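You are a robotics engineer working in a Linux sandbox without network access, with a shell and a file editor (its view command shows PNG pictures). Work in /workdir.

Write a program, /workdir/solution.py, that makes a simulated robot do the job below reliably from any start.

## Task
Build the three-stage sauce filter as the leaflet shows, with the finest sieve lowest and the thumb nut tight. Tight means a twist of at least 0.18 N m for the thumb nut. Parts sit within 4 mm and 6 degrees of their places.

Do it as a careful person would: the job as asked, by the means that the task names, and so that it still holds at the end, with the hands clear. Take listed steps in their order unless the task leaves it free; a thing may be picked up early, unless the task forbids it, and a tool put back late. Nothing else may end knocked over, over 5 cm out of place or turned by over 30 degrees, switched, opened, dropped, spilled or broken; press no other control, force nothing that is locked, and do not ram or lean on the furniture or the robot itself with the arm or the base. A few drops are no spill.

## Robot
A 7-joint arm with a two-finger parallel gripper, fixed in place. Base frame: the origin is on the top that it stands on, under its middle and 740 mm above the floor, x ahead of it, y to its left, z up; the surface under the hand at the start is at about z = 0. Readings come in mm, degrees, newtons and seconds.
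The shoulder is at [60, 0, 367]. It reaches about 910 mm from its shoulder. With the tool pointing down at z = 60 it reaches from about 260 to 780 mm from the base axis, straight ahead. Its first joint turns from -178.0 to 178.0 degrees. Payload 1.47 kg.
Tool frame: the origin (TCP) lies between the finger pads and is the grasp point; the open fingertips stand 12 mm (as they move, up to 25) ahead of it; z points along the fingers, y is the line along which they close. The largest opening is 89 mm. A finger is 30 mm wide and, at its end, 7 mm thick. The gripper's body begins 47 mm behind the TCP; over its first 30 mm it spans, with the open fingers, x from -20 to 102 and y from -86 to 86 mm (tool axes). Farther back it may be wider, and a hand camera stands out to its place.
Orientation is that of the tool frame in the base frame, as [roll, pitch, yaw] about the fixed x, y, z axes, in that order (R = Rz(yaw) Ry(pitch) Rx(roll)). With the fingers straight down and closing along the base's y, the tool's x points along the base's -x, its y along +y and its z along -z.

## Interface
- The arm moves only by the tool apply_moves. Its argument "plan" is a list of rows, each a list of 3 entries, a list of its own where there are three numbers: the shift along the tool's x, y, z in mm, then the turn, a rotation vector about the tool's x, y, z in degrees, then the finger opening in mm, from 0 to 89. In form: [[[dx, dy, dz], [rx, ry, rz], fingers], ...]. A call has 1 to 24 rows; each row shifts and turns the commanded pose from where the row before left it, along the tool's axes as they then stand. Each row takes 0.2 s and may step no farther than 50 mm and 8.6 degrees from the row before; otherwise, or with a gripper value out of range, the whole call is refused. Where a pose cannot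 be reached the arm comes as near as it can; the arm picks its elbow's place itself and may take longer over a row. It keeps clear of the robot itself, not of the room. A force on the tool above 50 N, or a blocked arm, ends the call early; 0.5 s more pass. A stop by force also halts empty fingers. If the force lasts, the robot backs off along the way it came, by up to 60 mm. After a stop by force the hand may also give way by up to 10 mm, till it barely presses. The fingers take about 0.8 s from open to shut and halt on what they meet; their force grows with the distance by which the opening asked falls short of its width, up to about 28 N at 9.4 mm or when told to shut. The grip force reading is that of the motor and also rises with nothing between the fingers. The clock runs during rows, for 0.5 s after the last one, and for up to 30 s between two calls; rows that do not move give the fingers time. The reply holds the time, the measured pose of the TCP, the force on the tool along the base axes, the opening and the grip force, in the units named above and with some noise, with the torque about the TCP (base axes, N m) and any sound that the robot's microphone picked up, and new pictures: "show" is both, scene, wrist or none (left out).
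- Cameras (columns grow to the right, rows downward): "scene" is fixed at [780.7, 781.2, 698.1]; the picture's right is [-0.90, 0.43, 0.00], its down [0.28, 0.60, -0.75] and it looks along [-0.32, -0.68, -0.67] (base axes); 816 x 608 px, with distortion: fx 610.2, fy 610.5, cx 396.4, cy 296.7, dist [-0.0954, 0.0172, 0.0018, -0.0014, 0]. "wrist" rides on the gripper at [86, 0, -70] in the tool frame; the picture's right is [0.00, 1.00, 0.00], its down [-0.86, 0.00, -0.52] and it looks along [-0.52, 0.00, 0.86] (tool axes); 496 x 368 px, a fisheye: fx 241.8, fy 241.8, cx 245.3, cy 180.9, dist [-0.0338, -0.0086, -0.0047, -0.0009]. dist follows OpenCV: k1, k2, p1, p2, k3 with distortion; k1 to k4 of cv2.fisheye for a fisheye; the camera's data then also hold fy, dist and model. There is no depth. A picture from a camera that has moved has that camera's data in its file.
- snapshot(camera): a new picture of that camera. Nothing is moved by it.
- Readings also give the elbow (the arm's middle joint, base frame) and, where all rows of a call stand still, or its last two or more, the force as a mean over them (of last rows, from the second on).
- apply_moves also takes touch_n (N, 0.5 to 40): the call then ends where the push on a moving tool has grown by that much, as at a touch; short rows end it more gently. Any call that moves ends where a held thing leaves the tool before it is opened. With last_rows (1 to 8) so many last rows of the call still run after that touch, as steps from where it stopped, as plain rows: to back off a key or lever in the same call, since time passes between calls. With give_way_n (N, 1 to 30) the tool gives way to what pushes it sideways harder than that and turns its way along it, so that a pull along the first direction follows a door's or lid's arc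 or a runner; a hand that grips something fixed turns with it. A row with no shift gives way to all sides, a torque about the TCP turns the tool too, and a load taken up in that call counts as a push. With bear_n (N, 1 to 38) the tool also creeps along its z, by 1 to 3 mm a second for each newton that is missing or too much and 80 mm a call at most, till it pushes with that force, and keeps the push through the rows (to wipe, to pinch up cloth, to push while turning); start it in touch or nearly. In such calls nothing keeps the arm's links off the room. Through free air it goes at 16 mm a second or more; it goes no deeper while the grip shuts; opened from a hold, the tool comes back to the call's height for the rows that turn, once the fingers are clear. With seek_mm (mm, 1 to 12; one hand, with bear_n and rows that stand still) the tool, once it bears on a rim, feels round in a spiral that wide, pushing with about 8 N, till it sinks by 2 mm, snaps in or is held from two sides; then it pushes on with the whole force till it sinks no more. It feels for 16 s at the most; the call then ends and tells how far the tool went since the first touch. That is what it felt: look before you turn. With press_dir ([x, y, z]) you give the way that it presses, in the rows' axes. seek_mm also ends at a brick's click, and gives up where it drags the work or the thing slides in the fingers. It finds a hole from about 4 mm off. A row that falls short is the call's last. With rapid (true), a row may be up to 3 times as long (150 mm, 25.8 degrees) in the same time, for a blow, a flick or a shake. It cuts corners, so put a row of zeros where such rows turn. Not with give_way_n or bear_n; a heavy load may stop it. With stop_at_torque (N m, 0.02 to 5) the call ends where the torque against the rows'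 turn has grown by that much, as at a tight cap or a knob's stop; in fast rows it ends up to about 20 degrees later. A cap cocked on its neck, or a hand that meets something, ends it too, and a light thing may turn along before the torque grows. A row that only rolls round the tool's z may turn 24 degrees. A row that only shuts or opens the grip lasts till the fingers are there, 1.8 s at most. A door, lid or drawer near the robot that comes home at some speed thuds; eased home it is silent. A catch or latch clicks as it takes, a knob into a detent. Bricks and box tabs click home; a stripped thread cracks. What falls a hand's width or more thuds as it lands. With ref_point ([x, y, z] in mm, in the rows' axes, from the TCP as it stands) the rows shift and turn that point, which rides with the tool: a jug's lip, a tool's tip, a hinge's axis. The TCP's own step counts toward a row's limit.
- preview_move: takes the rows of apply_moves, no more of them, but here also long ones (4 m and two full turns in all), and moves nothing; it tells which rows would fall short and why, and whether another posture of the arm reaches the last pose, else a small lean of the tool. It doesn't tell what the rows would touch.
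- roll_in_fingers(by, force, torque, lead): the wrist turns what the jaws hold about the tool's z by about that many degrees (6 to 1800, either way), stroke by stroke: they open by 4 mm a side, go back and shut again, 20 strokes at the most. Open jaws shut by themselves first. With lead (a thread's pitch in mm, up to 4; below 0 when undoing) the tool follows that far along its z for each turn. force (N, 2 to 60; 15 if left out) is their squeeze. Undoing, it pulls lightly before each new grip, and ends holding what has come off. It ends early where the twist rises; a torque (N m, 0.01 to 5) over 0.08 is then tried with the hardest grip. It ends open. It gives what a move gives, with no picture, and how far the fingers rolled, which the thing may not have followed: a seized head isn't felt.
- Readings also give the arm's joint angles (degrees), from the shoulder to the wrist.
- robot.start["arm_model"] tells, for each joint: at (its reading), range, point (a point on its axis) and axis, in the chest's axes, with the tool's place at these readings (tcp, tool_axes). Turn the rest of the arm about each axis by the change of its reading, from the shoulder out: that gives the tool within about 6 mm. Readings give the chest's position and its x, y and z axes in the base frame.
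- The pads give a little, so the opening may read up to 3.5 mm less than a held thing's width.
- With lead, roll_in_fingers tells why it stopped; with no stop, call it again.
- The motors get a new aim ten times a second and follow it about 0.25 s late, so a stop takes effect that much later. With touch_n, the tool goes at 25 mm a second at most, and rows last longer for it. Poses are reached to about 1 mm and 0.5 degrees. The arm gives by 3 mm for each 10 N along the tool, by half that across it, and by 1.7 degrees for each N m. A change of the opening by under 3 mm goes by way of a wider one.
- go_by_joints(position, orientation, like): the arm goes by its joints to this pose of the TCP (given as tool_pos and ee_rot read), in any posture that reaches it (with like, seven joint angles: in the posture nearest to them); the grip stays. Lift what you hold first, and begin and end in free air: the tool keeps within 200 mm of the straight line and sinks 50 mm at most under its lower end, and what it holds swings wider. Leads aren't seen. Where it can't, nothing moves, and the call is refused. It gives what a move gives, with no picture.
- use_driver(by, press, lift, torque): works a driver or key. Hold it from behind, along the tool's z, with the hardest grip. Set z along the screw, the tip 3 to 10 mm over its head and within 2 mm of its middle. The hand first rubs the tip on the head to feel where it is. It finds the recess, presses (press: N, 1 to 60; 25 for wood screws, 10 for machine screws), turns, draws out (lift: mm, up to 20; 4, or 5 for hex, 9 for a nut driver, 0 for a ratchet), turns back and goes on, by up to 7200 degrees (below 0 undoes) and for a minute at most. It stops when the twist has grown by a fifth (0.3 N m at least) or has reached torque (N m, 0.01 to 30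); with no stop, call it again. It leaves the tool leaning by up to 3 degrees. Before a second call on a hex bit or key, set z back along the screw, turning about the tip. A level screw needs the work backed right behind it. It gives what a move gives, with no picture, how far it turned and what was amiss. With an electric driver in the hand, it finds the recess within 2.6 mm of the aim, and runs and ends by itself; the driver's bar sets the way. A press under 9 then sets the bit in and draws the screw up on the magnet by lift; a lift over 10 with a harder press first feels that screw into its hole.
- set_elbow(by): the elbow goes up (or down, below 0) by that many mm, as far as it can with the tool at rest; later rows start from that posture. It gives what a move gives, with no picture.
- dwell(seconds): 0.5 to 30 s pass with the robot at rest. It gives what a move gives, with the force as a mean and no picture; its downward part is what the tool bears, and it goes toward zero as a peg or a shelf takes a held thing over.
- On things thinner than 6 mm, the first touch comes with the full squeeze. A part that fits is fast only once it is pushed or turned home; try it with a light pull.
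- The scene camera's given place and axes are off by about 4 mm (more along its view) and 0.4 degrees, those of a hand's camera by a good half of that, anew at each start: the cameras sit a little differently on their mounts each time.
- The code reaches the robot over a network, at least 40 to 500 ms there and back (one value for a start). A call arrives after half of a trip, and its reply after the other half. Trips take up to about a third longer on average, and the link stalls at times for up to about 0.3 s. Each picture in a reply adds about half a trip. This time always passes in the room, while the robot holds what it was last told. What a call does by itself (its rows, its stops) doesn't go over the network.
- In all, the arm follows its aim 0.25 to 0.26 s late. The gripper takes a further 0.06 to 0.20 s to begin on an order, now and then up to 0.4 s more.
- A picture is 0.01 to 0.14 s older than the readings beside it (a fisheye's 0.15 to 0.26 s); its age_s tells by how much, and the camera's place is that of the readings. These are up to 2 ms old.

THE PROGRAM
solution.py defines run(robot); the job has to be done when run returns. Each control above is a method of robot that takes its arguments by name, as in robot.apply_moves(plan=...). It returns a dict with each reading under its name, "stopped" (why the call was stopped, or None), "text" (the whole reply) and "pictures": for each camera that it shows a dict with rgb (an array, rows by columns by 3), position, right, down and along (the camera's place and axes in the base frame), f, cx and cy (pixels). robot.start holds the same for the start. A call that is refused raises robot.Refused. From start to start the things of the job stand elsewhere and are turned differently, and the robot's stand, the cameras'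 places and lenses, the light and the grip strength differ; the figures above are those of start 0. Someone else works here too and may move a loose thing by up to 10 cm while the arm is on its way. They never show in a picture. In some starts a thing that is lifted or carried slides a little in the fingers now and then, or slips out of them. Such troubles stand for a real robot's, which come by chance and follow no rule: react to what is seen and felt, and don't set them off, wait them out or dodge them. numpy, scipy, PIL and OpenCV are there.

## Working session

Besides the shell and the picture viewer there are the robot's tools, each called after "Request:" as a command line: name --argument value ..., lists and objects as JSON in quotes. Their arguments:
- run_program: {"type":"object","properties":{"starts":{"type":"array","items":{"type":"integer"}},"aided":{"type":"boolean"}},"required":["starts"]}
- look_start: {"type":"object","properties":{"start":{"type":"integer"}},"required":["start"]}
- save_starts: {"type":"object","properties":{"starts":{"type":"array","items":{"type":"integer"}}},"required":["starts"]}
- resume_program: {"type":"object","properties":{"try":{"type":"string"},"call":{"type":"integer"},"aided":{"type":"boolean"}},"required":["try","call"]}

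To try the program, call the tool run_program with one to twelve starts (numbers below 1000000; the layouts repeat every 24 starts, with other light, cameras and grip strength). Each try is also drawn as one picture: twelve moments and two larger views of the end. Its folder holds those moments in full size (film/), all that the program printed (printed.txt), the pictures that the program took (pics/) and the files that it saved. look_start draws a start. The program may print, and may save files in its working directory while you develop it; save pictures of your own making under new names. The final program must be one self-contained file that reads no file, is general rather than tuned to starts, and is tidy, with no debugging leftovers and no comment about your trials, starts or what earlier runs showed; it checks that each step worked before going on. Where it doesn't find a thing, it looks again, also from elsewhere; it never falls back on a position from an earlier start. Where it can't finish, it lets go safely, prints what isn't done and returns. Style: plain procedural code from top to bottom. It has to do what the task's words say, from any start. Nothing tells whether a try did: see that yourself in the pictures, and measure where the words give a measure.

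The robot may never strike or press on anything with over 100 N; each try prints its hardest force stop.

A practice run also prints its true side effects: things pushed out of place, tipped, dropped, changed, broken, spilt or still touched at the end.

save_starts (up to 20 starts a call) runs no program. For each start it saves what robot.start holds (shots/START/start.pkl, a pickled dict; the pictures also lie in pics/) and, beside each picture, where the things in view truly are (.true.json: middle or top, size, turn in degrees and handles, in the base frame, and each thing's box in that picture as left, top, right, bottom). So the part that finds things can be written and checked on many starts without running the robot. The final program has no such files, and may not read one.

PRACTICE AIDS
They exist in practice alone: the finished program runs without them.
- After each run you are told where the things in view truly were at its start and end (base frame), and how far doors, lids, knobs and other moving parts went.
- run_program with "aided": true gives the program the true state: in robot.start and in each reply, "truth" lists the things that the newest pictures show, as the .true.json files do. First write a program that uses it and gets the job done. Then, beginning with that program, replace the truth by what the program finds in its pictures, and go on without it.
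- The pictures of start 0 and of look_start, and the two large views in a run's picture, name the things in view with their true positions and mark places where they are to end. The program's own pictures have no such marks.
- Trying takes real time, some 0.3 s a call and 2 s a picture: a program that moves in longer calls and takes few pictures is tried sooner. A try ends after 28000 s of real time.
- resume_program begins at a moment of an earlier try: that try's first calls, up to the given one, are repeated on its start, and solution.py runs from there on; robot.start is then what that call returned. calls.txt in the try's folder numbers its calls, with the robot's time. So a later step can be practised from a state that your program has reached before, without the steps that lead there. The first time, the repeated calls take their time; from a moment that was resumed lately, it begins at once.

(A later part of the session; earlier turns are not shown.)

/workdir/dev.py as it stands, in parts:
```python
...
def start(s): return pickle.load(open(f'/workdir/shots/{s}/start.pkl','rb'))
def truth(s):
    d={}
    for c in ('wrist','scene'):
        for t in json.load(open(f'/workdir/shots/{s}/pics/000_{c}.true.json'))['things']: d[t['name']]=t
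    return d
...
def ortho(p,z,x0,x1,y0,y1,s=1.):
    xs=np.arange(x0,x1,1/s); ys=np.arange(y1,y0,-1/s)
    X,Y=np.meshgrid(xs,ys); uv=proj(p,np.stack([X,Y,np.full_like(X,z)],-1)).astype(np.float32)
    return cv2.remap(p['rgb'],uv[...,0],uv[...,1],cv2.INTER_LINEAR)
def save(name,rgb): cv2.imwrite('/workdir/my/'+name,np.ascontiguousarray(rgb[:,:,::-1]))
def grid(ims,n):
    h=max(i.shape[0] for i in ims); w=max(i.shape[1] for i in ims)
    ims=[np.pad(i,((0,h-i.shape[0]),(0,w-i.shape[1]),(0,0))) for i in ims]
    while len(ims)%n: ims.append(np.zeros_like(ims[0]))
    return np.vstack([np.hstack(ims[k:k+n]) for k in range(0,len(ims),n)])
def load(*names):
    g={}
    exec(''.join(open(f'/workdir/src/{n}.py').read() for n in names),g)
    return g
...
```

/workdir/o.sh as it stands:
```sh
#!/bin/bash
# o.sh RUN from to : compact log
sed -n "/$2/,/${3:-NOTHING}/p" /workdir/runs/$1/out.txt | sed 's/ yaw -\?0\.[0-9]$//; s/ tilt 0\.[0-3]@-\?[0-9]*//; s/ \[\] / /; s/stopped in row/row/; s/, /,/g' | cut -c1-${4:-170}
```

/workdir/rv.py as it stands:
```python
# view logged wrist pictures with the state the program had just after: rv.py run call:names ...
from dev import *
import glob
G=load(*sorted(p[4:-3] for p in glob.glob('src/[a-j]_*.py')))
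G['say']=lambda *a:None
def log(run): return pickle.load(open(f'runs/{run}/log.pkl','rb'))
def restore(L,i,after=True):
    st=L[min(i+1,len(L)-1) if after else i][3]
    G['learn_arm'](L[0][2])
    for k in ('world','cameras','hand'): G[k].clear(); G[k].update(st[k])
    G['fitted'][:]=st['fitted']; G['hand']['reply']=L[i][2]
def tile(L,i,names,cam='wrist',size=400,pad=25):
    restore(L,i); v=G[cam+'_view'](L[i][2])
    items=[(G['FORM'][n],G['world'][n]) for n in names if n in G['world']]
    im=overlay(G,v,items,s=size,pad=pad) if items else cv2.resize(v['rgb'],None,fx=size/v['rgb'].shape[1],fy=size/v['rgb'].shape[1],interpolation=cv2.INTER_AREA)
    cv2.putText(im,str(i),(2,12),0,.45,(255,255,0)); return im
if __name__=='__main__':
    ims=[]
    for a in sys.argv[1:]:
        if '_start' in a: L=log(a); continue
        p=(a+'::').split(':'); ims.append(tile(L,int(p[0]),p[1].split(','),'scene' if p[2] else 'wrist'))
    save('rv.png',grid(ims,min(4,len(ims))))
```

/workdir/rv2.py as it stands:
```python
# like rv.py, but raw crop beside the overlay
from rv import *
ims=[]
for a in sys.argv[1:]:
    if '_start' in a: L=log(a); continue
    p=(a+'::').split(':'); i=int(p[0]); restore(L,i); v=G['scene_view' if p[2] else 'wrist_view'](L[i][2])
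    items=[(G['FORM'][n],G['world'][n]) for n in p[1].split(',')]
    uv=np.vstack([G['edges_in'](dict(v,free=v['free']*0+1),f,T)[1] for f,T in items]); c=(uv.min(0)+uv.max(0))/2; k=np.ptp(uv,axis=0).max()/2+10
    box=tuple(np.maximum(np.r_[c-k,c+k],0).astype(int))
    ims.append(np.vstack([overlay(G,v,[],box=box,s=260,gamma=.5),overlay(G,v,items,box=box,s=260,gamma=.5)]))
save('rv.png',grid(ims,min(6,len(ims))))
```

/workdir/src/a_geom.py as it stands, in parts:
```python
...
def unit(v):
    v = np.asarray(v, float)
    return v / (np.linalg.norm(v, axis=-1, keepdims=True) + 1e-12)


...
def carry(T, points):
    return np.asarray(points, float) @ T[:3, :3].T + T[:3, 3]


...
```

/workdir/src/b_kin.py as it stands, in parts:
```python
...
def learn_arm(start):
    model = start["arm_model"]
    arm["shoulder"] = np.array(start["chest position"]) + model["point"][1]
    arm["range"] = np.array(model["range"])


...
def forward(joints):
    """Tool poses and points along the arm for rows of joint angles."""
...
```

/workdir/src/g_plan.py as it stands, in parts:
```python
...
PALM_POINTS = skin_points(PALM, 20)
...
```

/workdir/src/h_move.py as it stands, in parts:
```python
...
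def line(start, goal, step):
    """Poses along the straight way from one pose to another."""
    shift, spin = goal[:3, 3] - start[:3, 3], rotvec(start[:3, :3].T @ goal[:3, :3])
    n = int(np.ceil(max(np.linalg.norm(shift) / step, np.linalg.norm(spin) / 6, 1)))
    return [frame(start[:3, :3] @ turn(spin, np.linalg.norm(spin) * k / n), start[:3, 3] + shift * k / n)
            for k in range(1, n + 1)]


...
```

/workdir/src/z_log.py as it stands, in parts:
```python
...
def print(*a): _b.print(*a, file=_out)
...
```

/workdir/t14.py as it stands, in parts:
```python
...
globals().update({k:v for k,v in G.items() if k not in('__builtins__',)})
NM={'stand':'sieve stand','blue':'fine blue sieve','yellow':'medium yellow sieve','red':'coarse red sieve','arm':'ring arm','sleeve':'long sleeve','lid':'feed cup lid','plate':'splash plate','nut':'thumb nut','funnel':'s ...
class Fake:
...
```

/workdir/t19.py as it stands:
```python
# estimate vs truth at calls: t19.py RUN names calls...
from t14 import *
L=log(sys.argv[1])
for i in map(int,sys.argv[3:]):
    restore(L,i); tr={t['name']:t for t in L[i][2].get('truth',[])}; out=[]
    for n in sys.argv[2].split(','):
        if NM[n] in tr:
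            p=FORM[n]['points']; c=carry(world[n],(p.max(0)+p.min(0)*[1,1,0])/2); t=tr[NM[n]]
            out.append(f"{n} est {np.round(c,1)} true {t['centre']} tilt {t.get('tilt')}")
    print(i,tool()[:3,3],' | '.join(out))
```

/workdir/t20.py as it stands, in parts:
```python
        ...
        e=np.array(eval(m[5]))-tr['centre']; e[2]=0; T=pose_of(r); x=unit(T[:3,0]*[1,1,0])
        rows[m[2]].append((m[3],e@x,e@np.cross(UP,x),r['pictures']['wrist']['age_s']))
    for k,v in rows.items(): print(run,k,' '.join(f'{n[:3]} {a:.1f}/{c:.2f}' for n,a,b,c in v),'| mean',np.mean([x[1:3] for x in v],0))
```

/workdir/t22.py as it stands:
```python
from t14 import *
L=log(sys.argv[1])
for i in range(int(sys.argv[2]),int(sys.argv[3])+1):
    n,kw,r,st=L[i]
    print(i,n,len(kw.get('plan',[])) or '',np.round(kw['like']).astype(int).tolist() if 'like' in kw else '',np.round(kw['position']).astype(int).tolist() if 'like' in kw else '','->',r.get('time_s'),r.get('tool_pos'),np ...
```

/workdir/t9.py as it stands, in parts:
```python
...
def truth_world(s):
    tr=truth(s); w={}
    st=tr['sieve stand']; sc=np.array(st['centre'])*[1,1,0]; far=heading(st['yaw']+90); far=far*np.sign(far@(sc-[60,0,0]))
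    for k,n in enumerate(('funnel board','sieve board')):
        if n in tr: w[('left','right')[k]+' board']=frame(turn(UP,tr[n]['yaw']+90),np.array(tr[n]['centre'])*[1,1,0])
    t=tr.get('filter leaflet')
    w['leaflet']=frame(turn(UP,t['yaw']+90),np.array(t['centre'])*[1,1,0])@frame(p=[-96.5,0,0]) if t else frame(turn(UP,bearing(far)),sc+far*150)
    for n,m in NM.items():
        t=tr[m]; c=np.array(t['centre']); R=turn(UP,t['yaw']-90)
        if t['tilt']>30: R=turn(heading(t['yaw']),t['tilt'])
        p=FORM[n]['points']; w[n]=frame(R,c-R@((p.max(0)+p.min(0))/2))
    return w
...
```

View /workdir/my/rv.png

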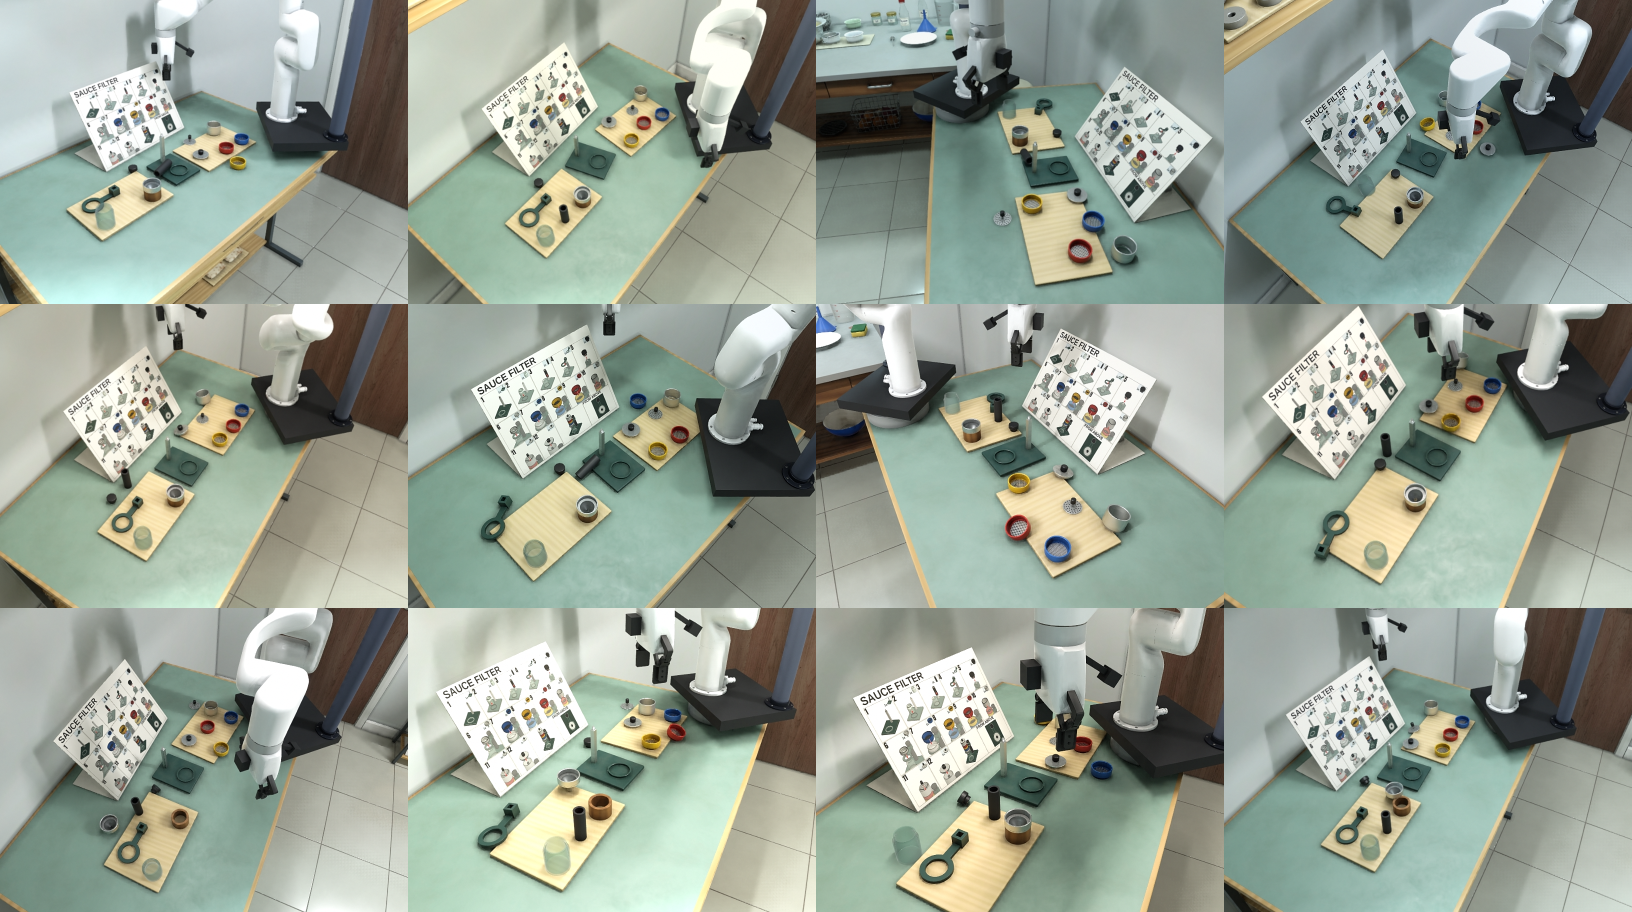

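```bash
cd /workdir; cat > t23.py <<'E'
from dev import *
# table edges from the orthophoto: orange edge band
def edges(s):
    p=start(s)['pictures']['scene']
    im=ortho(p,0,-700,1500,-1300,1300,.25)
    return im
ims=[]
for s in (1,12,14,15,23,4):
    im=edges(s); t=truth(s)
    for k in ('sieve stand','funnel board','sieve board'):
        c=t[k]['centre']; cv2.circle(im,(int((c[0]+700)/4),int((1300-c[1])/4)),3,(255,0,0),-1)
    cv2.circle(im,(175,325),4,(0,0,255),-1)
    for x in range(-500,1500,500): cv2.line(im,((x+700)//4,0),((x+700)//4,650),(255,255,0),1)
    for y in range(-1000,1300,500): cv2.line(im,(0,(1300-y)//4),(550,(1300-y)//4),(255,255,0),1)
    ims.append(im)
    print(s,[(k,t[k]['centre'],t[k]['yaw']) for k in ('sieve stand','funnel board','sieve board','filter leaflet') if k in t])
save('rv.png',grid(ims,3))
E
python t23.py
```

```text
Traceback (most recent call last):
  File "/workdir/t23.py", line 11, in <module>
    c=t[k]['centre']; cv2.circle(im,(int((c[0]+700)/4),int((1300-c[1])/4)),3,(255,0,0),-1)
      ~^^^
KeyError: 'funnel board'
```

View /workdir/my/rv.png

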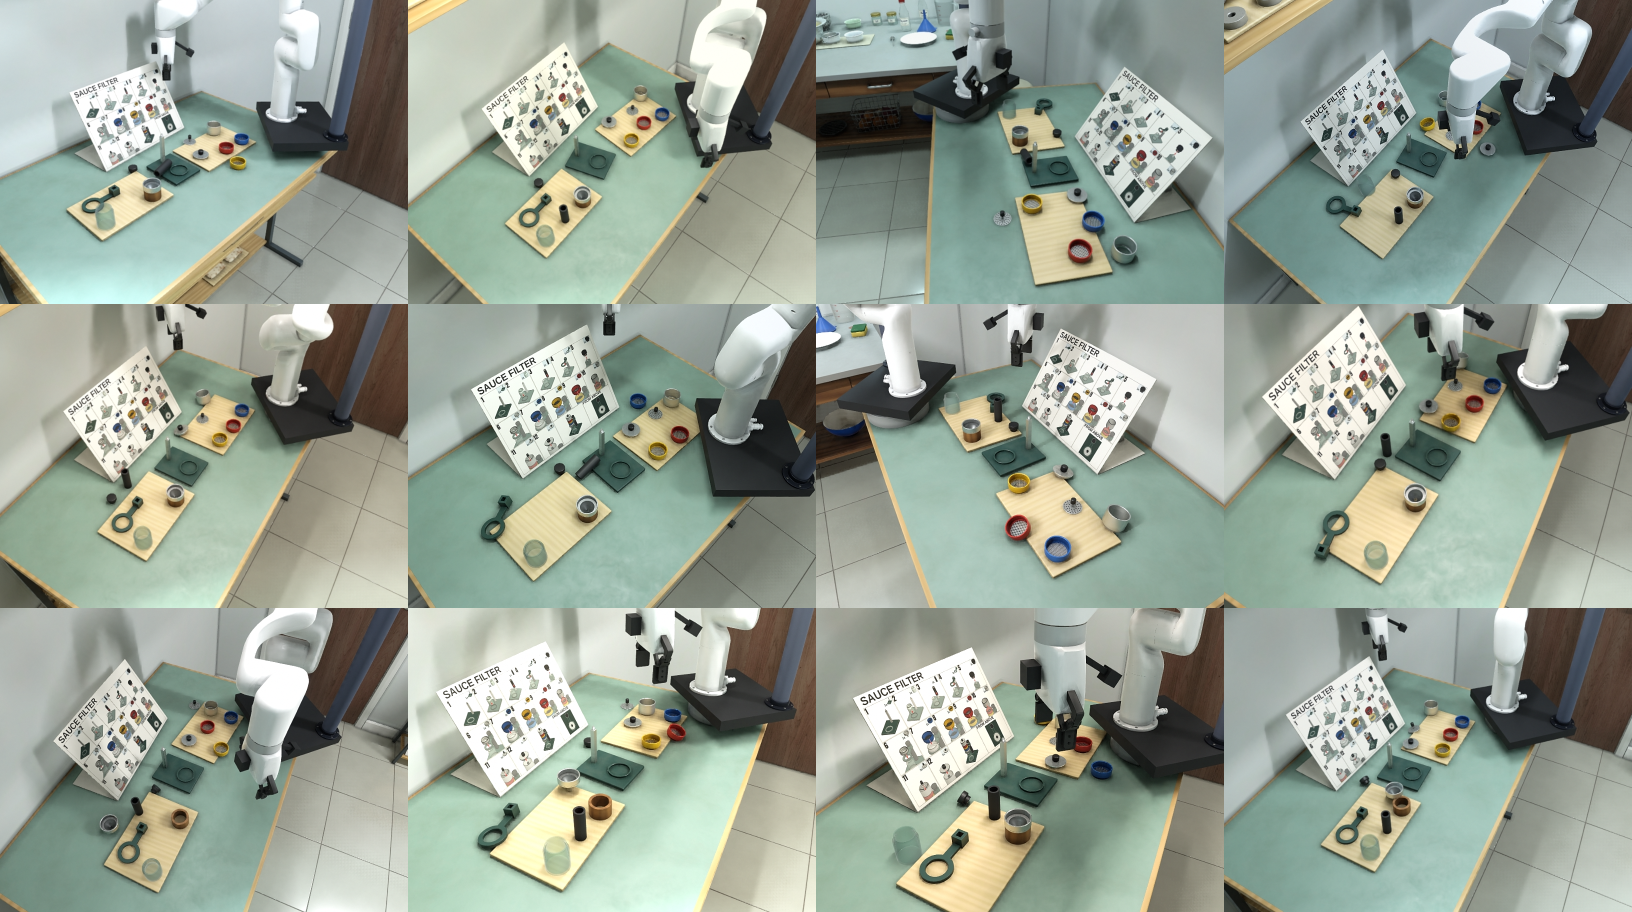

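```bash
cd /workdir; cat > t23.py <<'E'
from dev import *
ims=[]
for s in (1,12,14,15,23,4):
    p=start(s)['pictures']['scene']
    im=ortho(p,0,-700,1500,-1300,1300,.2); t=truth(s)
    for k in ('sieve stand',):
        c=t[k]['centre']; cv2.circle(im,(int((c[0]+700)/5),int((1300-c[1])/5)),3,(255,0,0),-1)
    cv2.circle(im,(140,260),4,(0,0,255),-1)
    for x in range(-500,1500,500): cv2.line(im,((x+700)//5,0),((x+700)//5,650),(255,255,0),1)
    for y in range(-1000,1300,500): cv2.line(im,(0,(1300-y)//5),(550,(1300-y)//5),(255,255,0),1)
    ims.append(im)
    print(s,[(k,t[k]['centre'],t[k]['yaw']) for k in ('sieve stand','funnel board','sieve board','filter leaflet') if k in t])
save('rv.png',grid(ims,3))
E
python t23.py
```

```text
1 [('sieve stand', [513.0, 182.0, 65.0], -136.0), ('sieve board', [349.0, 30.0, 5.0], -136.0), ('filter leaflet', [718.0, -17.0, 133.0], -131.0)]
12 [('sieve stand', [510.0, 142.0, 65.0], -119.0)]
14 [('sieve stand', [502.0, 131.0, 65.0], -124.0), ('funnel board', [650.0, 333.0, 23.0], -135.0)]
15 [('sieve stand', [501.0, 171.0, 65.0], -135.0), ('sieve board', [311.0, -7.0, 5.0], -135.0), ('filter leaflet', [657.0, -30.0, 133.0], -137.0)]
23 [('sieve stand', [492.0, -159.0, 65.0], 129.0)]
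4 [('sieve stand', [266.0, -349.0, 65.0], -90.0), ('funnel board', [246.0, -94.0, 23.0], -88.0), ('sieve board', [225.0, -585.0, 5.0], -90.0), ('filter leaflet', [501.0, -352.0, 133.0], -87.0)]
```

View /workdir/my/rv.png

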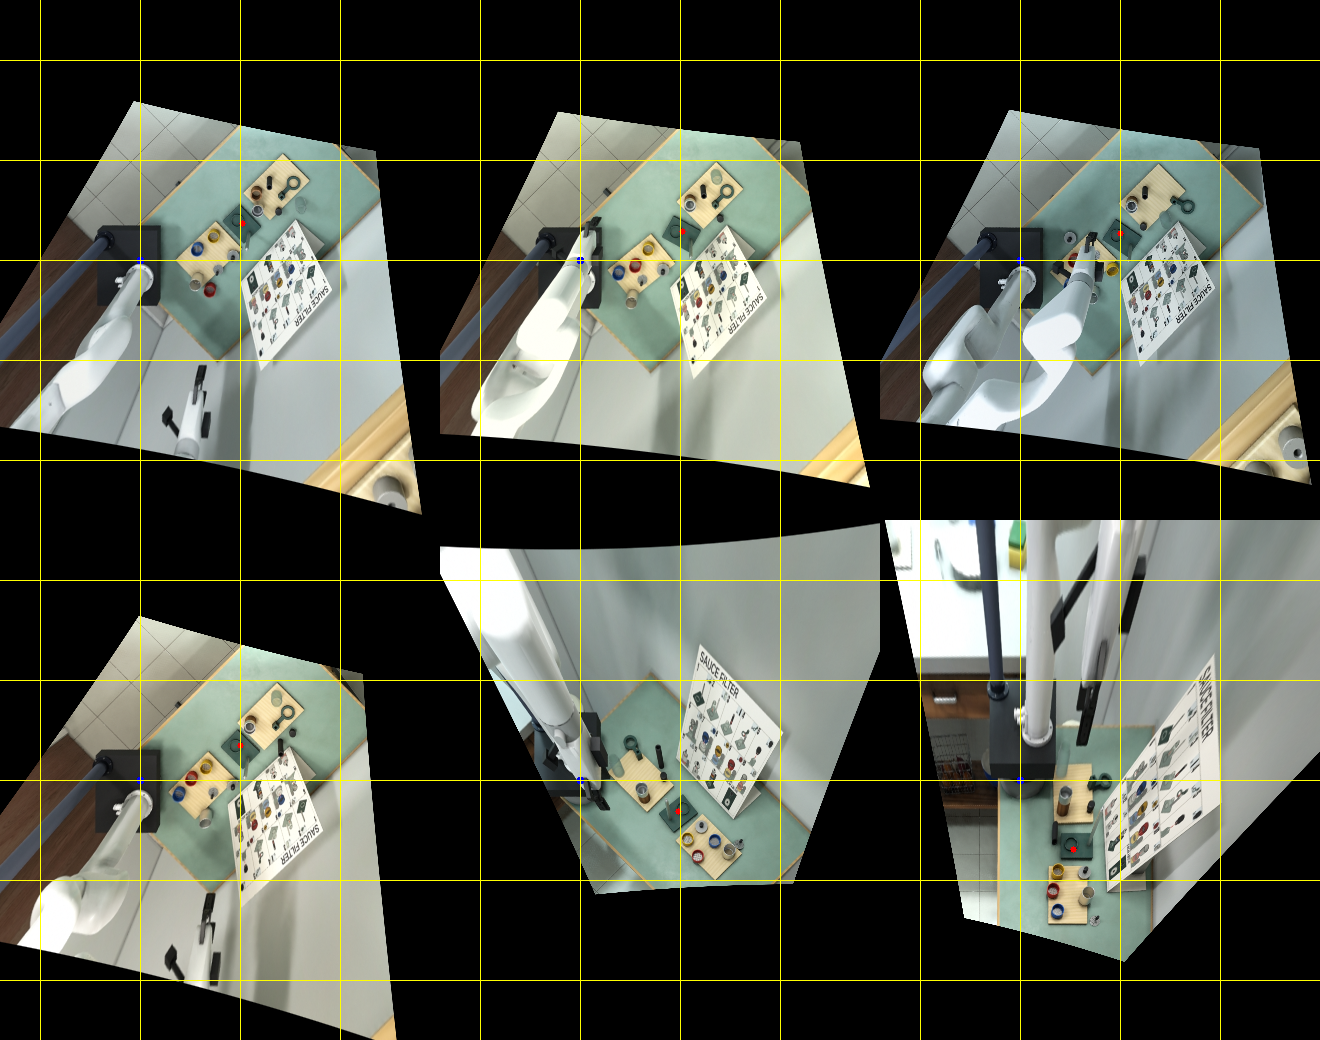

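```bash
cd /workdir; python t22.py 013_start28 20 62 | cut -c1-190; grep -m2 REFUSED runs/013_start28/out.txt; python - <<'E'
from dev import *
for s in range(24):
    t=truth(s); st=t['sieve stand']
    print(s,st['yaw'],[t[k]['yaw'] if k in t else None for k in ('funnel board','sieve board','filter leaflet')],end=' | ')
print(start(0)['arm_model']['range'])
E
```

```text
20 apply_moves 1   -> 77.0 [235.1, -356.2, 83.5] [-59, 33, -10, 116, 18, 61, 8] 
21 apply_moves 3   -> 79.2 [237.3, -355.6, 65.5] [-58, 34, -10, 118, 19, 56, 8] 
22 apply_moves 11   -> 82.2 [235.3, -352.9, 57.5] [-59, 34, -10, 119, 20, 54, 7] stopped in row 7: the force on the tool 
23 apply_moves 3   -> 83.9 [234.6, -353.2, 83.3] [-58, 30, -11, 120, 18, 57, 8] 
24 go_by_joints  [-57, 31, -11, 120, 19, 57, 8] [236, -354, 83] -> 85.2 [236.6, -354.0, 83.6] [-58, 30, -11, 120, 18, 57, 8] 
25 apply_moves 1   -> 86.3 [236.5, -354.1, 83.3] [-58, 30, -11, 120, 18, 57, 8] 
26 apply_moves 3   -> 88.4 [237.0, -353.4, 65.6] [-58, 33, -10, 120, 19, 55, 7] 
27 apply_moves 11   -> 91.5 [236.0, -353.4, 57.4] [-58, 34, -10, 119, 19, 54, 7] stopped in row 7: the force on the tool 
28 apply_moves 2   -> 109.0 [237.1, -356.9, 55.9] [-58, 36, -11, 116, 19, 57, 6] 
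29 apply_moves 1   -> 111.3 [237.1, -356.9, 56.0] [-58, 36, -11, 116, 19, 57, 6] 
30 apply_moves 3   -> 112.9 [239.0, -359.8, 124.2] [-56, 26, -13, 118, 16, 64, 9] 
31 apply_moves 1   -> 114.5 [239.5, -361.0, 124.0] [-56, 27, -13, 117, 16, 64, 9] 
32 go_by_joints  [-56, 11, -13, 117, 16, 64, 9] [268, -404, 243] -> 119.5 [268.8, -404.3, 243.9] [-55, 11, -14, 117, 16, 64, 8] 
33 go_by_joints  [-95, -2, 54, 177, 54, -42, -4] [154, -326, 206] -> None None [] it found no way there; nothing moved
34 apply_moves 24   -> 126.6 [274.5, -359.4, 170.1] [-48, 3, 0, 155, 56, -6, -11] 
35 apply_moves 12   -> 131.3 [155.0, -325.3, 206.7] [57, 48, -90, 165, 134, 9, -66] 
36 go_by_joints  [-95, 14, 54, 177, 54, -42, -4] [159, -269, 125] -> None None [] it found no way there; nothing moved
37 apply_moves 24   -> 137.6 [-10.3, -193.5, 82.7] [-6, 38, -32, 165, 121, -10, -62] 
38 apply_moves 24   -> 143.3 [139.8, -252.2, 103.7] [34, 30, -67, 163, 137, 5, -74] 
39 apply_moves 3   -> 144.9 [157.4, -269.4, 122.9] [42, 32, -76, 163, 142, 7, -77] 
40 apply_moves 1   -> 146.6 [157.5, -269.4, 122.8] [43, 32, -76, 163, 142, 7, -77] 
41 apply_moves 4   -> 149.2 [158.7, -270.4, 72.3] [32, 46, -59, 161, 152, 18, -76] 
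42 apply_moves 10   -> 152.5 [158.4, -270.6, 34.0] [27, 56, -50, 158, 160, 24, -75] 
43 apply_moves 1   -> 154.6 [158.2, -270.5, 34.3] [28, 56, -50, 158, 160, 24, -75] 
44 apply_moves 8   -> 157.1 [160.3, -268.5, 159.7] [61, 25, -95, 164, 136, -2, -76] 
45 go_by_joints  [61, -13, -95, 164, 136, -2, -76] [242, -122, 89] -> 159.3 [242.3, -121.9, 89.0] [62, -13, -96, 164, 139, -3, -79] 
46 go_by_joints  [1, 3, -50, 111, 77, 61, -32] [563, -312, 473] -> None None [] it found no way there; nothing moved
47 apply_moves 23   -> 165.3 [562.0, -312.1, 474.3] [92, -79, -58, 76, 119, -62, -131] 
48 go_by_joints  [-59, 19, -6, 58, 17, 124, 12] [322, -366, 527] -> None None [] it found no way there; nothing moved
49 apply_moves 24   -> 169.1 [473.9, -492.8, 663.4] [68, -66, -57, 83, 102, -31, -108] stopped in row 12: the force on the tool
50 go_by_joints  [68, -104, -57, 83, 102, -31, -108] [429, -603, 417] -> 171.9 [428.7, -603.2, 417.0] [54, -76, -86, 102, 70, 2, -45] 
51 go_by_joints  [19, -42, -42, 121, 67, -50, -122] [263, -469, 684] -> 174.7 [263.1, -469.3, 683.7] [19, -42, -42, 121, 67, -50, -122] 
52 go_by_joints  [-30, 20, -27, 159, 32, -68, -136] [191, -458, 302] -> 178.5 [192.2, -458.7, 302.2] [-28, 20, -29, 159, 32, -68, -135] 
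53 go_by_joints  [-30, 58, -27, 159, 32, -68, -136] [94, -401, 103] -> 180.5 [93.3, -401.2, 103.2] [-29, 58, -28, 159, 32, -68, -136] 
54 apply_moves 1   -> 181.7 [94.0, -401.0, 103.4] [-29, 58, -27, 159, 32, -67, -136] 
55 apply_moves 2   -> 184.5 [93.9, -398.1, 74.7] [14, 97, -37, 157, 37, -46, -88] 
56 apply_moves 19   -> 186.1 [94.4, -397.0, 73.1] [14, 97, -36, 157, 37, -46, -88] stopped in row 3: the force on the tool 
57 apply_moves 1   -> 187.5 [94.5, -396.9, 73.3] [14, 97, -36, 157, 37, -46, -88] 
58 apply_moves 3   -> 189.3 [95.6, -396.3, 143.3] [14, 87, -47, 166, 27, -50, -90] 
59 go_by_joints  [14, 61, -47, 166, 27, -50, -90] [197, -372, 140] -> 193.1 [196.4, -372.2, 140.6] [14, 62, -48, 166, 27, -49, -89] 
60 go_by_joints  [-26, 20, -34, 152, 15, -6, -97] [215, -397, 105] -> 195.1 [214.2, -397.6, 105.6] [-26, 20, -35, 152, 11, -6, -94] 
61 go_by_joints  [-66, -20, -20, 137, 4, 38, -104] [106, -460, 373] -> 197.1 [104.5, -460.3, 374.0] [-65, -20, -22, 137, 3, 38, -104] 
62 go_by_joints  [-66, 6, -20, 137, 4, 38, -104] [89, -422, 180] -> 199.6 [89.0, -422.2, 180.8] [-62, 6, -24, 137, 5, 38, -105] 
REFUSED go_by_joints it found no way there; nothing moved
REFUSED go_by_joints it found no way there; nothing moved
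0 -134.0 [-136.0, -135.0, None] | 1 -136.0 [None, -136.0, -131.0] | 2 -126.0 [-135.0, -135.0, None] | 3 -132.0 [-137.0, -135.0, -127.0] | 4 -90.0 [-88.0, -90.0, -87.0] | 5 -35.0 [-45.0, -45.0, None] | 6 -140.0 [None, -123.0, None] | 7 48.0 [-135.0, None, None] | 8 -132.0 [None, -135.0, -132.0] | 9 -140.0 [-135.0, -138.0, None] | 10 -45.0 [-47.0, None, -44.0] | 11 -135.0 [None, -136.0, -131.0] | 12 -119.0 [None, None, None] | 13 137.0 [-42.0, -45.0, None] | 14 -124.0 [-135.0, None, None] | 15 -135.0 [None, -135.0, -137.0] | 16 -136.0 [None, -135.0, -134.0] | 17 -42.0 [-45.0, None, -43.0] | 18 -139.0 [-137.0, -135.0, -134.0] | 19 -136.0 [-135.0, None, None] | 20 -139.0 [-135.0, -135.0, None] | 21 -137.0 [-135.0, None, None] | 22 -131.0 [None, -135.0, -139.0] | 23 129.0 [None, None, None] | [[-175.0, 175.0], [-116.0, 118.0], [-175.0, 175.0], [-3.0, 181.0], [-175.0, 175.0], [-95.0, 178.0], [-175.0, 175.0]]
```

```bash
cd /workdir; cat > t24.py <<'E'
from rv import *
import glob
for f in sorted(glob.glob('runs/01*/log.pkl')):
    run=f.split('/')[1]; L=log(run); q0=np.array(L[0][2]['joint angles']); out=[]
    Qs=[]
    for i,(n,kw,r,st) in enumerate(L[1:],1):
        if 'refused' in r: out.append(f"{i} REF {q0.round().astype(int).tolist()}->{np.round(kw['like']).astype(int).tolist()}"); continue
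        q=np.array(r['joint angles']); Qs.append(q)
        if n=='go_by_joints' and not r['stopped'] and np.abs(q-kw['like']).max()>8: out.append(f"{i} like {np.round(kw['like']).astype(int).tolist()} got {q.round().astype(int).tolist()}")
        if n=='apply_moves' and np.abs(q-q0)[[0,2,4]].max()>20: out.append(f"{i} drift {q0.round().astype(int).tolist()}->{q.round().astype(int).tolist()}")
        q0=q
    Qs=np.array(Qs)
    print(run,Qs.min(0).round().astype(int).tolist(),Qs.max(0).round().astype(int).tolist())
    if '28' not in run:
        for o in out[:4]: print('    ',o)
E
python t24.py
```

```text
010_start0 [-30, -34, -30, 60, -22, -14, -131] [47, 68, 18, 167, 29, 101, 72]
     8 like [57, 2, -37, 118, 1, 60, 64] got [47, 2, -26, 118, 1, 60, 64]
     163 like [-15, -3, -16, 160, -2, 24, 16] got [-4, -4, -27, 160, -4, 24, 17]
     165 drift [-4, -4, -27, 160, -4, 24, 17]->[-5, 10, -21, 159, 16, 13, 3]
     169 drift [-16, 20, -7, 156, 29, 5, -7]->[-1, -4, -30, 160, -5, 24, 18]
010_start3 [-45, -37, -40, 50, -24, 3, -141] [65, 70, 14, 168, 91, 91, 151]
     73 drift [17, 7, -4, 133, 1, 40, -36]->[8, 4, 4, 147, 81, 18, -113]
     84 drift [7, 7, 4, 146, 91, 19, 69]->[6, -5, 3, 149, 66, 22, 93]
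     184 like [-17, 1, 11, 153, -1, 26, -80] got [-7, 1, 2, 153, 0, 26, -81]
011_start0 [-4, -35, -33, 62, -11, -14, -131] [53, 69, 20, 150, 17, 89, 72]
     8 like [64, 2, -44, 118, 2, 60, 64] got [53, 2, -33, 118, 1, 60, 64]
011_start12 [-34, -29, -44, 49, -18, 1, -114] [61, 74, 8, 166, 27, 85, 175]
     6 like [59, 2, -42, 118, 1, 60, 48] got [47, 2, -29, 118, 1, 61, 48]
     125 like [44, -3, -25, 158, -18, 32, -40] got [35, -3, -16, 158, -17, 32, -41]
     176 like [21, -1, -2, 116, 1, 67, 4] got [12, -1, 7, 116, 2, 67, 4]
011_start17 [-42, -39, -64, 85, -36, 12, -150] [78, 46, 6, 167, 14, 76, 21]
011_start18 [-16, -34, -24, 42, -67, -3, -50] [41, 82, 18, 170, 41, 88, 161]
     110 drift [3, 19, 6, 155, 41, 12, 32]->[7, -4, -3, 160, 19, 29, 51]
012_start35 [-49, -36, -49, 41, -37, -32, -156] [68, 79, 84, 170, 32, 107, 175]
     105 drift [21, 20, 0, 121, -2, 40, -20]->[40, 21, -20, 122, 14, 39, 107]
     175 like [11, -4, 2, 136, -1, 50, 0] got [3, -4, 10, 136, 0, 50, 0]
     190 like [30, -2, 1, 119, 0, 55, 4] got [15, -2, 16, 119, 1, 56, 3]
012_start43 [-37, -33, -98, 60, -18, -27, -151] [82, 95, 19, 170, 90, 100, 176]
     97 drift [14, 11, -7, 134, 0, 37, 147]->[82, 78, -91, 126, 79, 86, 176]
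     150 like [-10, -4, -6, 157, -1, 46, 0] got [1, -4, -17, 157, -2, 46, 1]
     179 like [-38, -3, -7, 160, -1, 22, 0] got [-26, -3, -20, 160, -2, 23, 1]
     184 drift [-37, 20, -3, 157, 23, 3, -18]->[-23, -3, -23, 160, -3, 23, 1]
013_start26 [-101, -41, -40, 43, -12, -18, -112] [54, 83, 110, 164, 25, 77, 176]
     64 drift [-50, 31, 54, 144, -1, 1, -56]->[-70, 23, 76, 144, 2, 12, -55]
     66 drift [-70, 23, 76, 143, 2, 12, -55]->[-101, 23, 110, 139, 0, 28, -48]
     81 drift [18, 18, -3, 124, 0, 38, -37]->[37, 20, -23, 124, 13, 39, 92]
     127 like [3, -1, 21, 137, 13, 54, 16] got [-8, 0, 32, 136, 13, 54, 16]
013_start28 [-75, -79, -96, 52, -10, -68, -148] [92, 97, 6, 169, 160, 70, 176]
013_start29 [-42, -42, -79, 47, -42, 11, -157] [88, 80, 15, 168, 24, 86, 176]
     121 drift [-12, 18, 2, 124, -2, 39, -64]->[7, 19, -18, 125, 11, 38, 63]
     219 like [-41, 1, 20, 125, 0, 54, -136] got [-32, 1, 12, 125, 0, 54, -136]
013_start31 [-50, -34, -27, 59, -8, 4, -172] [42, 67, 18, 172, 61, 89, 161]
     146 like [-59, -3, -18, 161, 35, 50, 12] got [-50, -3, -27, 161, 34, 50, 12]
     151 drift [-48, 19, -18, 156, 61, 38, -7]->[-46, -7, -26, 163, 31, 45, 19]
013_start32 [-41, -39, -47, 49, -16, 3, -150] [68, 78, 88, 162, 32, 114, 176]
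     61 REF [40, 65, -16, 58, -6, 41, -123]->[23, 22, -4, 79, 8, 56, -39]
     62 drift [40, 65, -16, 58, -6, 41, -123]->[41, 30, -27, 75, 19, 56, -58]
     82 REF [20, 60, 23, 74, 10, 97, -148]->[53, 53, 1, 84, -5, 84, -4]
     83 drift [20, 60, 23, 74, 10, 97, -148]->[41, 56, 6, 79, 7, 91, -79]
013_start33 [-32, -34, -41, 48, -16, -14, -116] [63, 77, 38, 169, 26, 82, 175]
     6 like [-30, 3, 50, 117, -3, 61, 72] got [-18, 3, 38, 117, -2, 60, 71]
     67 drift [11, 19, 2, 122, 0, 39, -116]->[32, 20, -19, 124, 10, 37, 16]
     142 like [-1, -2, 0, 135, 4, 46, 26] got [-11, -2, 10, 136, 5, 45, 26]
     175 like [28, 2, -5, 124, 0, 54, 72] got [17, 2, 6, 124, 0, 54, 73]
013_start46 [-46, -34, -54, 61, -11, -16, -115] [73, 69, 66, 175, 26, 95, 176]
     9 like [85, 1, -66, 119, 1, 60, 60] got [73, 0, -54, 120, 0, 60, 61]
     85 drift [20, 19, -6, 123, 3, 38, -36]->[40, 21, -26, 123, 15, 40, 92]
     123 like [-57, 2, 77, 119, -3, 60, 64] got [-46, 1, 66, 119, -1, 60, 63]
     173 like [-2, -2, -2, 131, 0, 57, 2] got [7, -2, -12, 132, 0, 57, 2]
013_start47 [-67, -34, -77, 46, -8, -30, -76] [57, 80, 8, 168, 26, 73, 175]
     2 like [-4, 2, 0, 112, 0, 66, 0] got [-12, 2, 8, 112, 0, 66, 0]
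```

```bash
cd /workdir; cat > t25.py <<'E'
from t14 import *
import glob
rows=[]
for f in sorted(glob.glob('runs/01[1-9]*/log.pkl')):
    run=f.split('/')[1]; L=log(run); learn_arm(L[0][2]); q0=np.array(L[0][2]['joint angles'])
    for i,(n,kw,r,st) in enumerate(L[1:],1):
        if n=='go_by_joints':
            q=np.linspace(q0,kw['like'],40); tcp=forward(q)[0][:,:3,3]
            d=unit(tcp[-1]-tcp[0]); e=tcp-tcp[0]; stray=np.linalg.norm(e-np.clip(e@d,0,np.linalg.norm(e[-1]))[:,None]*d,axis=1).max()
            sag=min(tcp[0,2],tcp[-1,2])-tcp[:,2].min()
            dt=r['time_s']-t0 if 'refused' not in r else -1
            rows.append((run,i,'refused' in r,stray,sag,np.abs(q[-1]-q[0]).max(),dt,q[0],q[-1],kw))
        if 'refused' not in r: q0=np.array(r['joint angles']); t0=r['time_s']
print(len(rows))
for r in rows:
    if r[2]: print(r[0],r[1],np.round(r[3:7]),r[7].round(),r[8].round(),np.round(r[9]['position']),np.round(r[9]['orientation']))
ok=np.array([r[3:7] for r in rows if not r[2]]); print(np.percentile(ok,[50,90,99,100],axis=0))
E
python t25.py; python t22.py 013_start32 59 64;python t22.py 013_start32 80 85; python - <<'E'
import pickle
L=pickle.load(open('/workdir/runs/013_start32/log.pkl','rb'))
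print(L[60][2]['text']); print(L[61][2]); print(L[63][2]['text'])
E
```

```text
589
013_start28 33 [ 84.  36. 106.  -1.] [-55.  11. -14. 117.  16.  64.   8.] [-95.  -2.  54. 177.  54. -42.  -4.] [ 154. -326.  206.] [179. -46. -92.]
013_start28 36 [190.  62. 152.  -1.] [ 57.  48. -90. 165. 134.   9. -66.] [-95.  14.  54. 177.  54. -42.  -4.] [ 159. -269.  125.] [-180.  -30.  -92.]
013_start28 46 [88.  0. 63. -1.] [ 62. -13. -96. 164. 139.  -3. -79.] [  1.   3. -50. 111.  77.  61. -32.] [ 563. -312.  473.] [-116.  -16.  -66.]
013_start28 48 [619.   0. 186.  -1.] [  92.  -79.  -58.   76.  119.  -62. -131.] [-59.  19.  -6.  58.  17. 124.  12.] [ 322. -366.  527.] [-169.   23.  -68.]
013_start32 61 [25.  0. 83. -1.] [  40.   65.  -16.   58.   -6.   41. -123.] [ 23.  22.  -4.  79.   8.  56. -39.] [692. 247. 445.] [169. -23.  58.]
013_start32 82 [  7.   1. 144.  -1.] [  20.   60.   23.   74.   10.   97. -148.] [53. 53.  1. 84. -5. 84. -4.] [346. 358.  72.] [180.  40.  60.]
[[ 10.06   0.    33.93   2.3 ]
 [ 42.66   0.    81.02   4.2 ]
 [ 95.63  15.72 154.48  32.54]
 [159.02  31.04 203.9   34.9 ]]
59 apply_moves 1   -> 150.3 [738.8, 362.5, 48.3] [40, 76, -17, 51, -5, 36, -121] 
60 apply_moves 6   -> 152.1 [738.9, 362.2, 137.0] [40, 65, -16, 58, -6, 41, -123] 
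61 go_by_joints  [23, 22, -4, 79, 8, 56, -39] [692, 247, 445] -> None None [] it found no way there; nothing moved
62 apply_moves 24   -> 158.1 [709.9, 261.6, 403.6] [41, 30, -27, 75, 19, 56, -58] 
63 apply_moves 4   -> 159.5 [691.2, 246.7, 444.6] [42, 24, -30, 78, 20, 58, -46] 
64 go_by_joints  [6, 31, 7, 100, 22, 70, 44] [533, 196, 192] -> 162.3 [532.8, 195.8, 193.1] [7, 30, 7, 99, 22, 70, 44] 
80 apply_moves 1   -> 193.8 [365.7, 351.6, 30.1] [22, 72, 22, 67, 7, 93, -150] 
81 apply_moves 6   -> 195.7 [365.3, 351.3, 119.6] [20, 60, 23, 74, 10, 97, -148] 
82 go_by_joints  [53, 53, 1, 84, -5, 84, -4] [346, 358, 72] -> None None [] it found no way there; nothing moved
83 apply_moves 24   -> 201.5 [344.8, 351.3, 80.4] [41, 56, 6, 79, 7, 91, -79] 
84 apply_moves 24   -> 206.9 [345.5, 358.0, 71.4] [63, 53, -13, 84, 5, 84, -10] 
85 apply_moves 1   -> 207.8 [346.1, 358.1, 71.0] [63, 54, -13, 84, 5, 84, -11] 
time_s: 152.1
tool_pos: [738.9, 362.2, 137.0]
ee_rot: [177.2, 25.3, 161.7]
contact_force: [-0.4, -1.3, -0.6]
moment: [0.01, 0.0, -0.02]
opening: 26.3
gripper_force: 27.7
joint angles: [40.3, 64.6, -15.8, 57.5, -6.3, 41.3, -122.6]
elbow: [287.6, 174.8, 446.3]
joints allow a turn about the tool's z of: [320.0, -60.0]
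chest position: [0.0, 0.1, 366.9]
chest axes: [[1.0, 0.0, 0.0], [0.0, 1.0, 0.0], [0.0, 0.0, 1.0]]
{'refused': 'it found no way there; nothing moved'}
time_s: 159.5
tool_pos: [691.2, 246.7, 444.6]
ee_rot: [169.0, -22.4, 58.2]
contact_force: [0.3, -0.2, -1.5]
moment: [0.03, 0.01, 0.01]
opening: 26.3
gripper_force: 28.3
joint angles: [42.3, 23.8, -29.5, 78.1, 20.4, 57.6, -46.0]
elbow: [194.3, 89.6, 620.2]
joints allow a turn about the tool's z of: [240.0, -130.0]
chest position: [0.0, 0.1, 366.9]
chest axes: [[1.0, 0.0, 0.0], [0.0, 1.0, 0.0], [0.0, 0.0, 1.0]]
```

```bash
cd /workdir; cat > t26.py <<'E'
from t14 import *
import glob
rows=[]
for f in sorted(glob.glob('runs/0*/log.pkl')):
    run=f.split('/')[1]; L=log(run); learn_arm(L[0][2])
    for i,(n,kw,r,st) in enumerate(L[1:],1):
        q=np.array(kw['like'] if 'refused' in r and 'like' in kw else r.get('joint angles',[0]*7),float)
        if q[3]>163:
            T,links=forward(q); d=np.hypot(*(links[0,3:,:2]-[60,0]).T).min(); h=np.hypot(*(carry(T[0],PALM_POINTS)[:,:2]-[60,0]).T).min()
            rows.append((q[3],run,i,n[:2],'refused' in r,q.round().astype(int).tolist(),round(d),round(h)))
seen=set()
for r in sorted(rows,reverse=True):
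    if (r[1],r[4]) not in seen or r[4]: print(*r[1:]); seen.add((r[1],r[4]))
E
python t26.py
```

```text
Traceback (most recent call last):
  File "/workdir/t26.py", line 6, in <module>
    for i,(n,kw,r,st) in enumerate(L[1:],1):
          ^^^^^^^^^^^
ValueError: not enough values to unpack (expected 4, got 3)
```

```bash
cd /workdir; sed -i "s#runs/0\*/log#runs/01*/log#" t26.py; python t26.py
```

```text
013_start28 36 go True [-95, 14, 54, 177, 54, -42, -4] 138 130
013_start28 33 go True [-95, -2, 54, 177, 54, -42, -4] 138 136
013_start46 132 ap False [-18, -24, -4, 175, 1, 48, 4] 93 124
013_start31 117 ap False [12, 0, 15, 172, 40, 20, -162] 159 152
012_start35 133 ap False [12, -17, 6, 170, 4, 46, 0] 125 148
011_start18 91 go False [-15, -14, -4, 170, -12, 54, -8] 132 126
012_start43 126 ap False [-10, -14, -11, 170, -16, 54, -8] 134 128
013_start28 13 ap False [1, -16, -1, 169, 0, 57, 0] 132 129
013_start33 96 ap False [-31, -14, 4, 169, 12, 53, 8] 137 136
013_start47 12 ap False [12, -1, 5, 168, 1, 41, 1] 168 138
013_start29 14 ap False [13, -1, 4, 168, 1, 42, 1] 168 138
010_start3 143 ap False [35, -11, 3, 168, -2, 43, -4] 148 164
011_start17 12 ap False [11, -1, 5, 167, 1, 42, -1] 171 143
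010_start0 147 ap False [41, -10, -1, 167, -11, 31, -24] 152 195
011_start12 117 ap False [-6, -10, -2, 166, -6, 54, -4] 156 146
013_start26 111 ap False [-15, -10, -11, 164, 0, 46, 4] 160 182
```

```bash
cd /workdir; ./o.sh 013_start32 "plan cup" | head -24; python t19.py 013_start32 cup 175 176 180 181 185 186; python rv2.py 013_start32 175:cup 180:cup 181:cup 185:cup 186:cup
```

```text
#171 t529 plan cup 1.65 [274.3,-29.7,10.0]
#173 t534 track cup 0.59 [273.3,-29.9,10.0] yaw 1.6
#174 t535 close cup 0.56 [273.5,-30.0,10.0] yaw 2.6
#176 t540 shut cup 58.10 [8.1,-0.0,36.3] tilt 159.9@180
#180 t548 grip cup 0.28 [-10.5,-0.2,-8.3] tilt 7.6@1
#180 t548 mate red 0.46 [467.0,256.2,150.0] yaw 132.9
#181 t550 grip cup 0.40 [8.8,-0.3,-3.3] tilt 25.1@179
#181 t550 mate red 0.47 [466.9,256.0,150.0] yaw 132.9
#182  ! row 13: touch [0.5,0.2,0.5]
#182 t554 pushed cup 2.42 [0.4,-1.9,2.4] yaw -104.9
#183 t555 eased cup 2.53 [-0.2,-0.8,101.2] tilt 0.4@32 yaw -104.9
#186 t559 level cup 0.20 [-0.2,0.8,0.0]
#186 t559 free cup 0.31 [-0.6,-1.6,-2.7] tilt 8.3@75
#189 t563 level cup 0.19 [-0.3,1.2,-0.0]
#189 t563 free cup 0.23 [-1.6,-3.1,-0.7] tilt 10.3@72
#190 t564 track cup 0.23 [471.8,252.0,174.6] tilt 20.1@119 yaw 134.7
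#190 t564    search cup 0.28 [486.0,146.5,11.2] tilt 31.6@-90
#197 t578 find cup 0.16 [452.5,102.2,7.2] tilt 14.9@-155 yaw -1.9
#203 t592 find cup 0.23 [222.7,72.9,11.6] tilt 31.4@-132 yaw -4.4
#209 t607 find cup 0.31 [816.3,723.7,9.1] tilt 28.1@43 yaw -3.9
#209 t607 plan cup inf 
#211 t617 track cup 0.16 [820.8,717.4,6.1] tilt 27.0@42 yaw -3.8
#211 t617    search cup 0.44 [758.4,670.1,12.0] tilt 33.8@44 yaw -5.6
#218 t631 find cup 0.18 [439.7,103.2,4.2] tilt 23.2@33 yaw -3.2
175 [278.1 -29.7  46.8] cup est [273.5 -30.   31.4] true [274.0, -30.0, 32.0] tilt 0
176 [278.3 -29.9  46.9] cup est [273.5 -30.   31.4] true [274.0, -30.0, 32.0] tilt 0
180 [471.  258.6 236.2] cup est [460.  252.6 212.3] true [467.0, 257.0, 221.0] tilt 0
181 [475.2 259.7 229.2] cup est [466.7 255.1 198.6] true [473.0, 259.0, 213.0] tilt 7
185 [485.7 264.8 284.8] cup est [467.  256.1 191.6] true [466.0, 255.0, 192.0] tilt 30
186 [485.9 265.2 285.4] cup est [467.  256.1 191.6] true [466.0, 255.0, 192.0] tilt 30Traceback (most recent call last):
  File "/workdir/rv2.py", line 6, in <module>
    p=(a+'::').split(':'); i=int(p[0]); restore(L,i); v=G['scene_view' if p[2] else 'wrist_view'](L[i][2])
                                                        ~~~~~~~~~~~~~~~~~~~~~~~~~~~~~~~~~~~~~~~~~^^^^^^^^^
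  File "<string>", line 593, in wrist_view
KeyError: 'wrist'
```

```bash
cd /workdir; python rv2.py 013_start32 174:cup 180:cup 181:cup 186:cup 189:cup; python - <<'E'
from rv import *
L=log('013_start32')
a=cv2.imread('my/rv.png')[:,:,::-1]
b=np.hstack([cv2.resize((255*(L[i][2]['pictures']['wrist']['rgb']/255.)**.6).astype(np.uint8),None,fx=1.3,fy=1.3) for i in (180,181)])
save('rv.png',grid([a,b],1))
E
```

```text
(no output)
```

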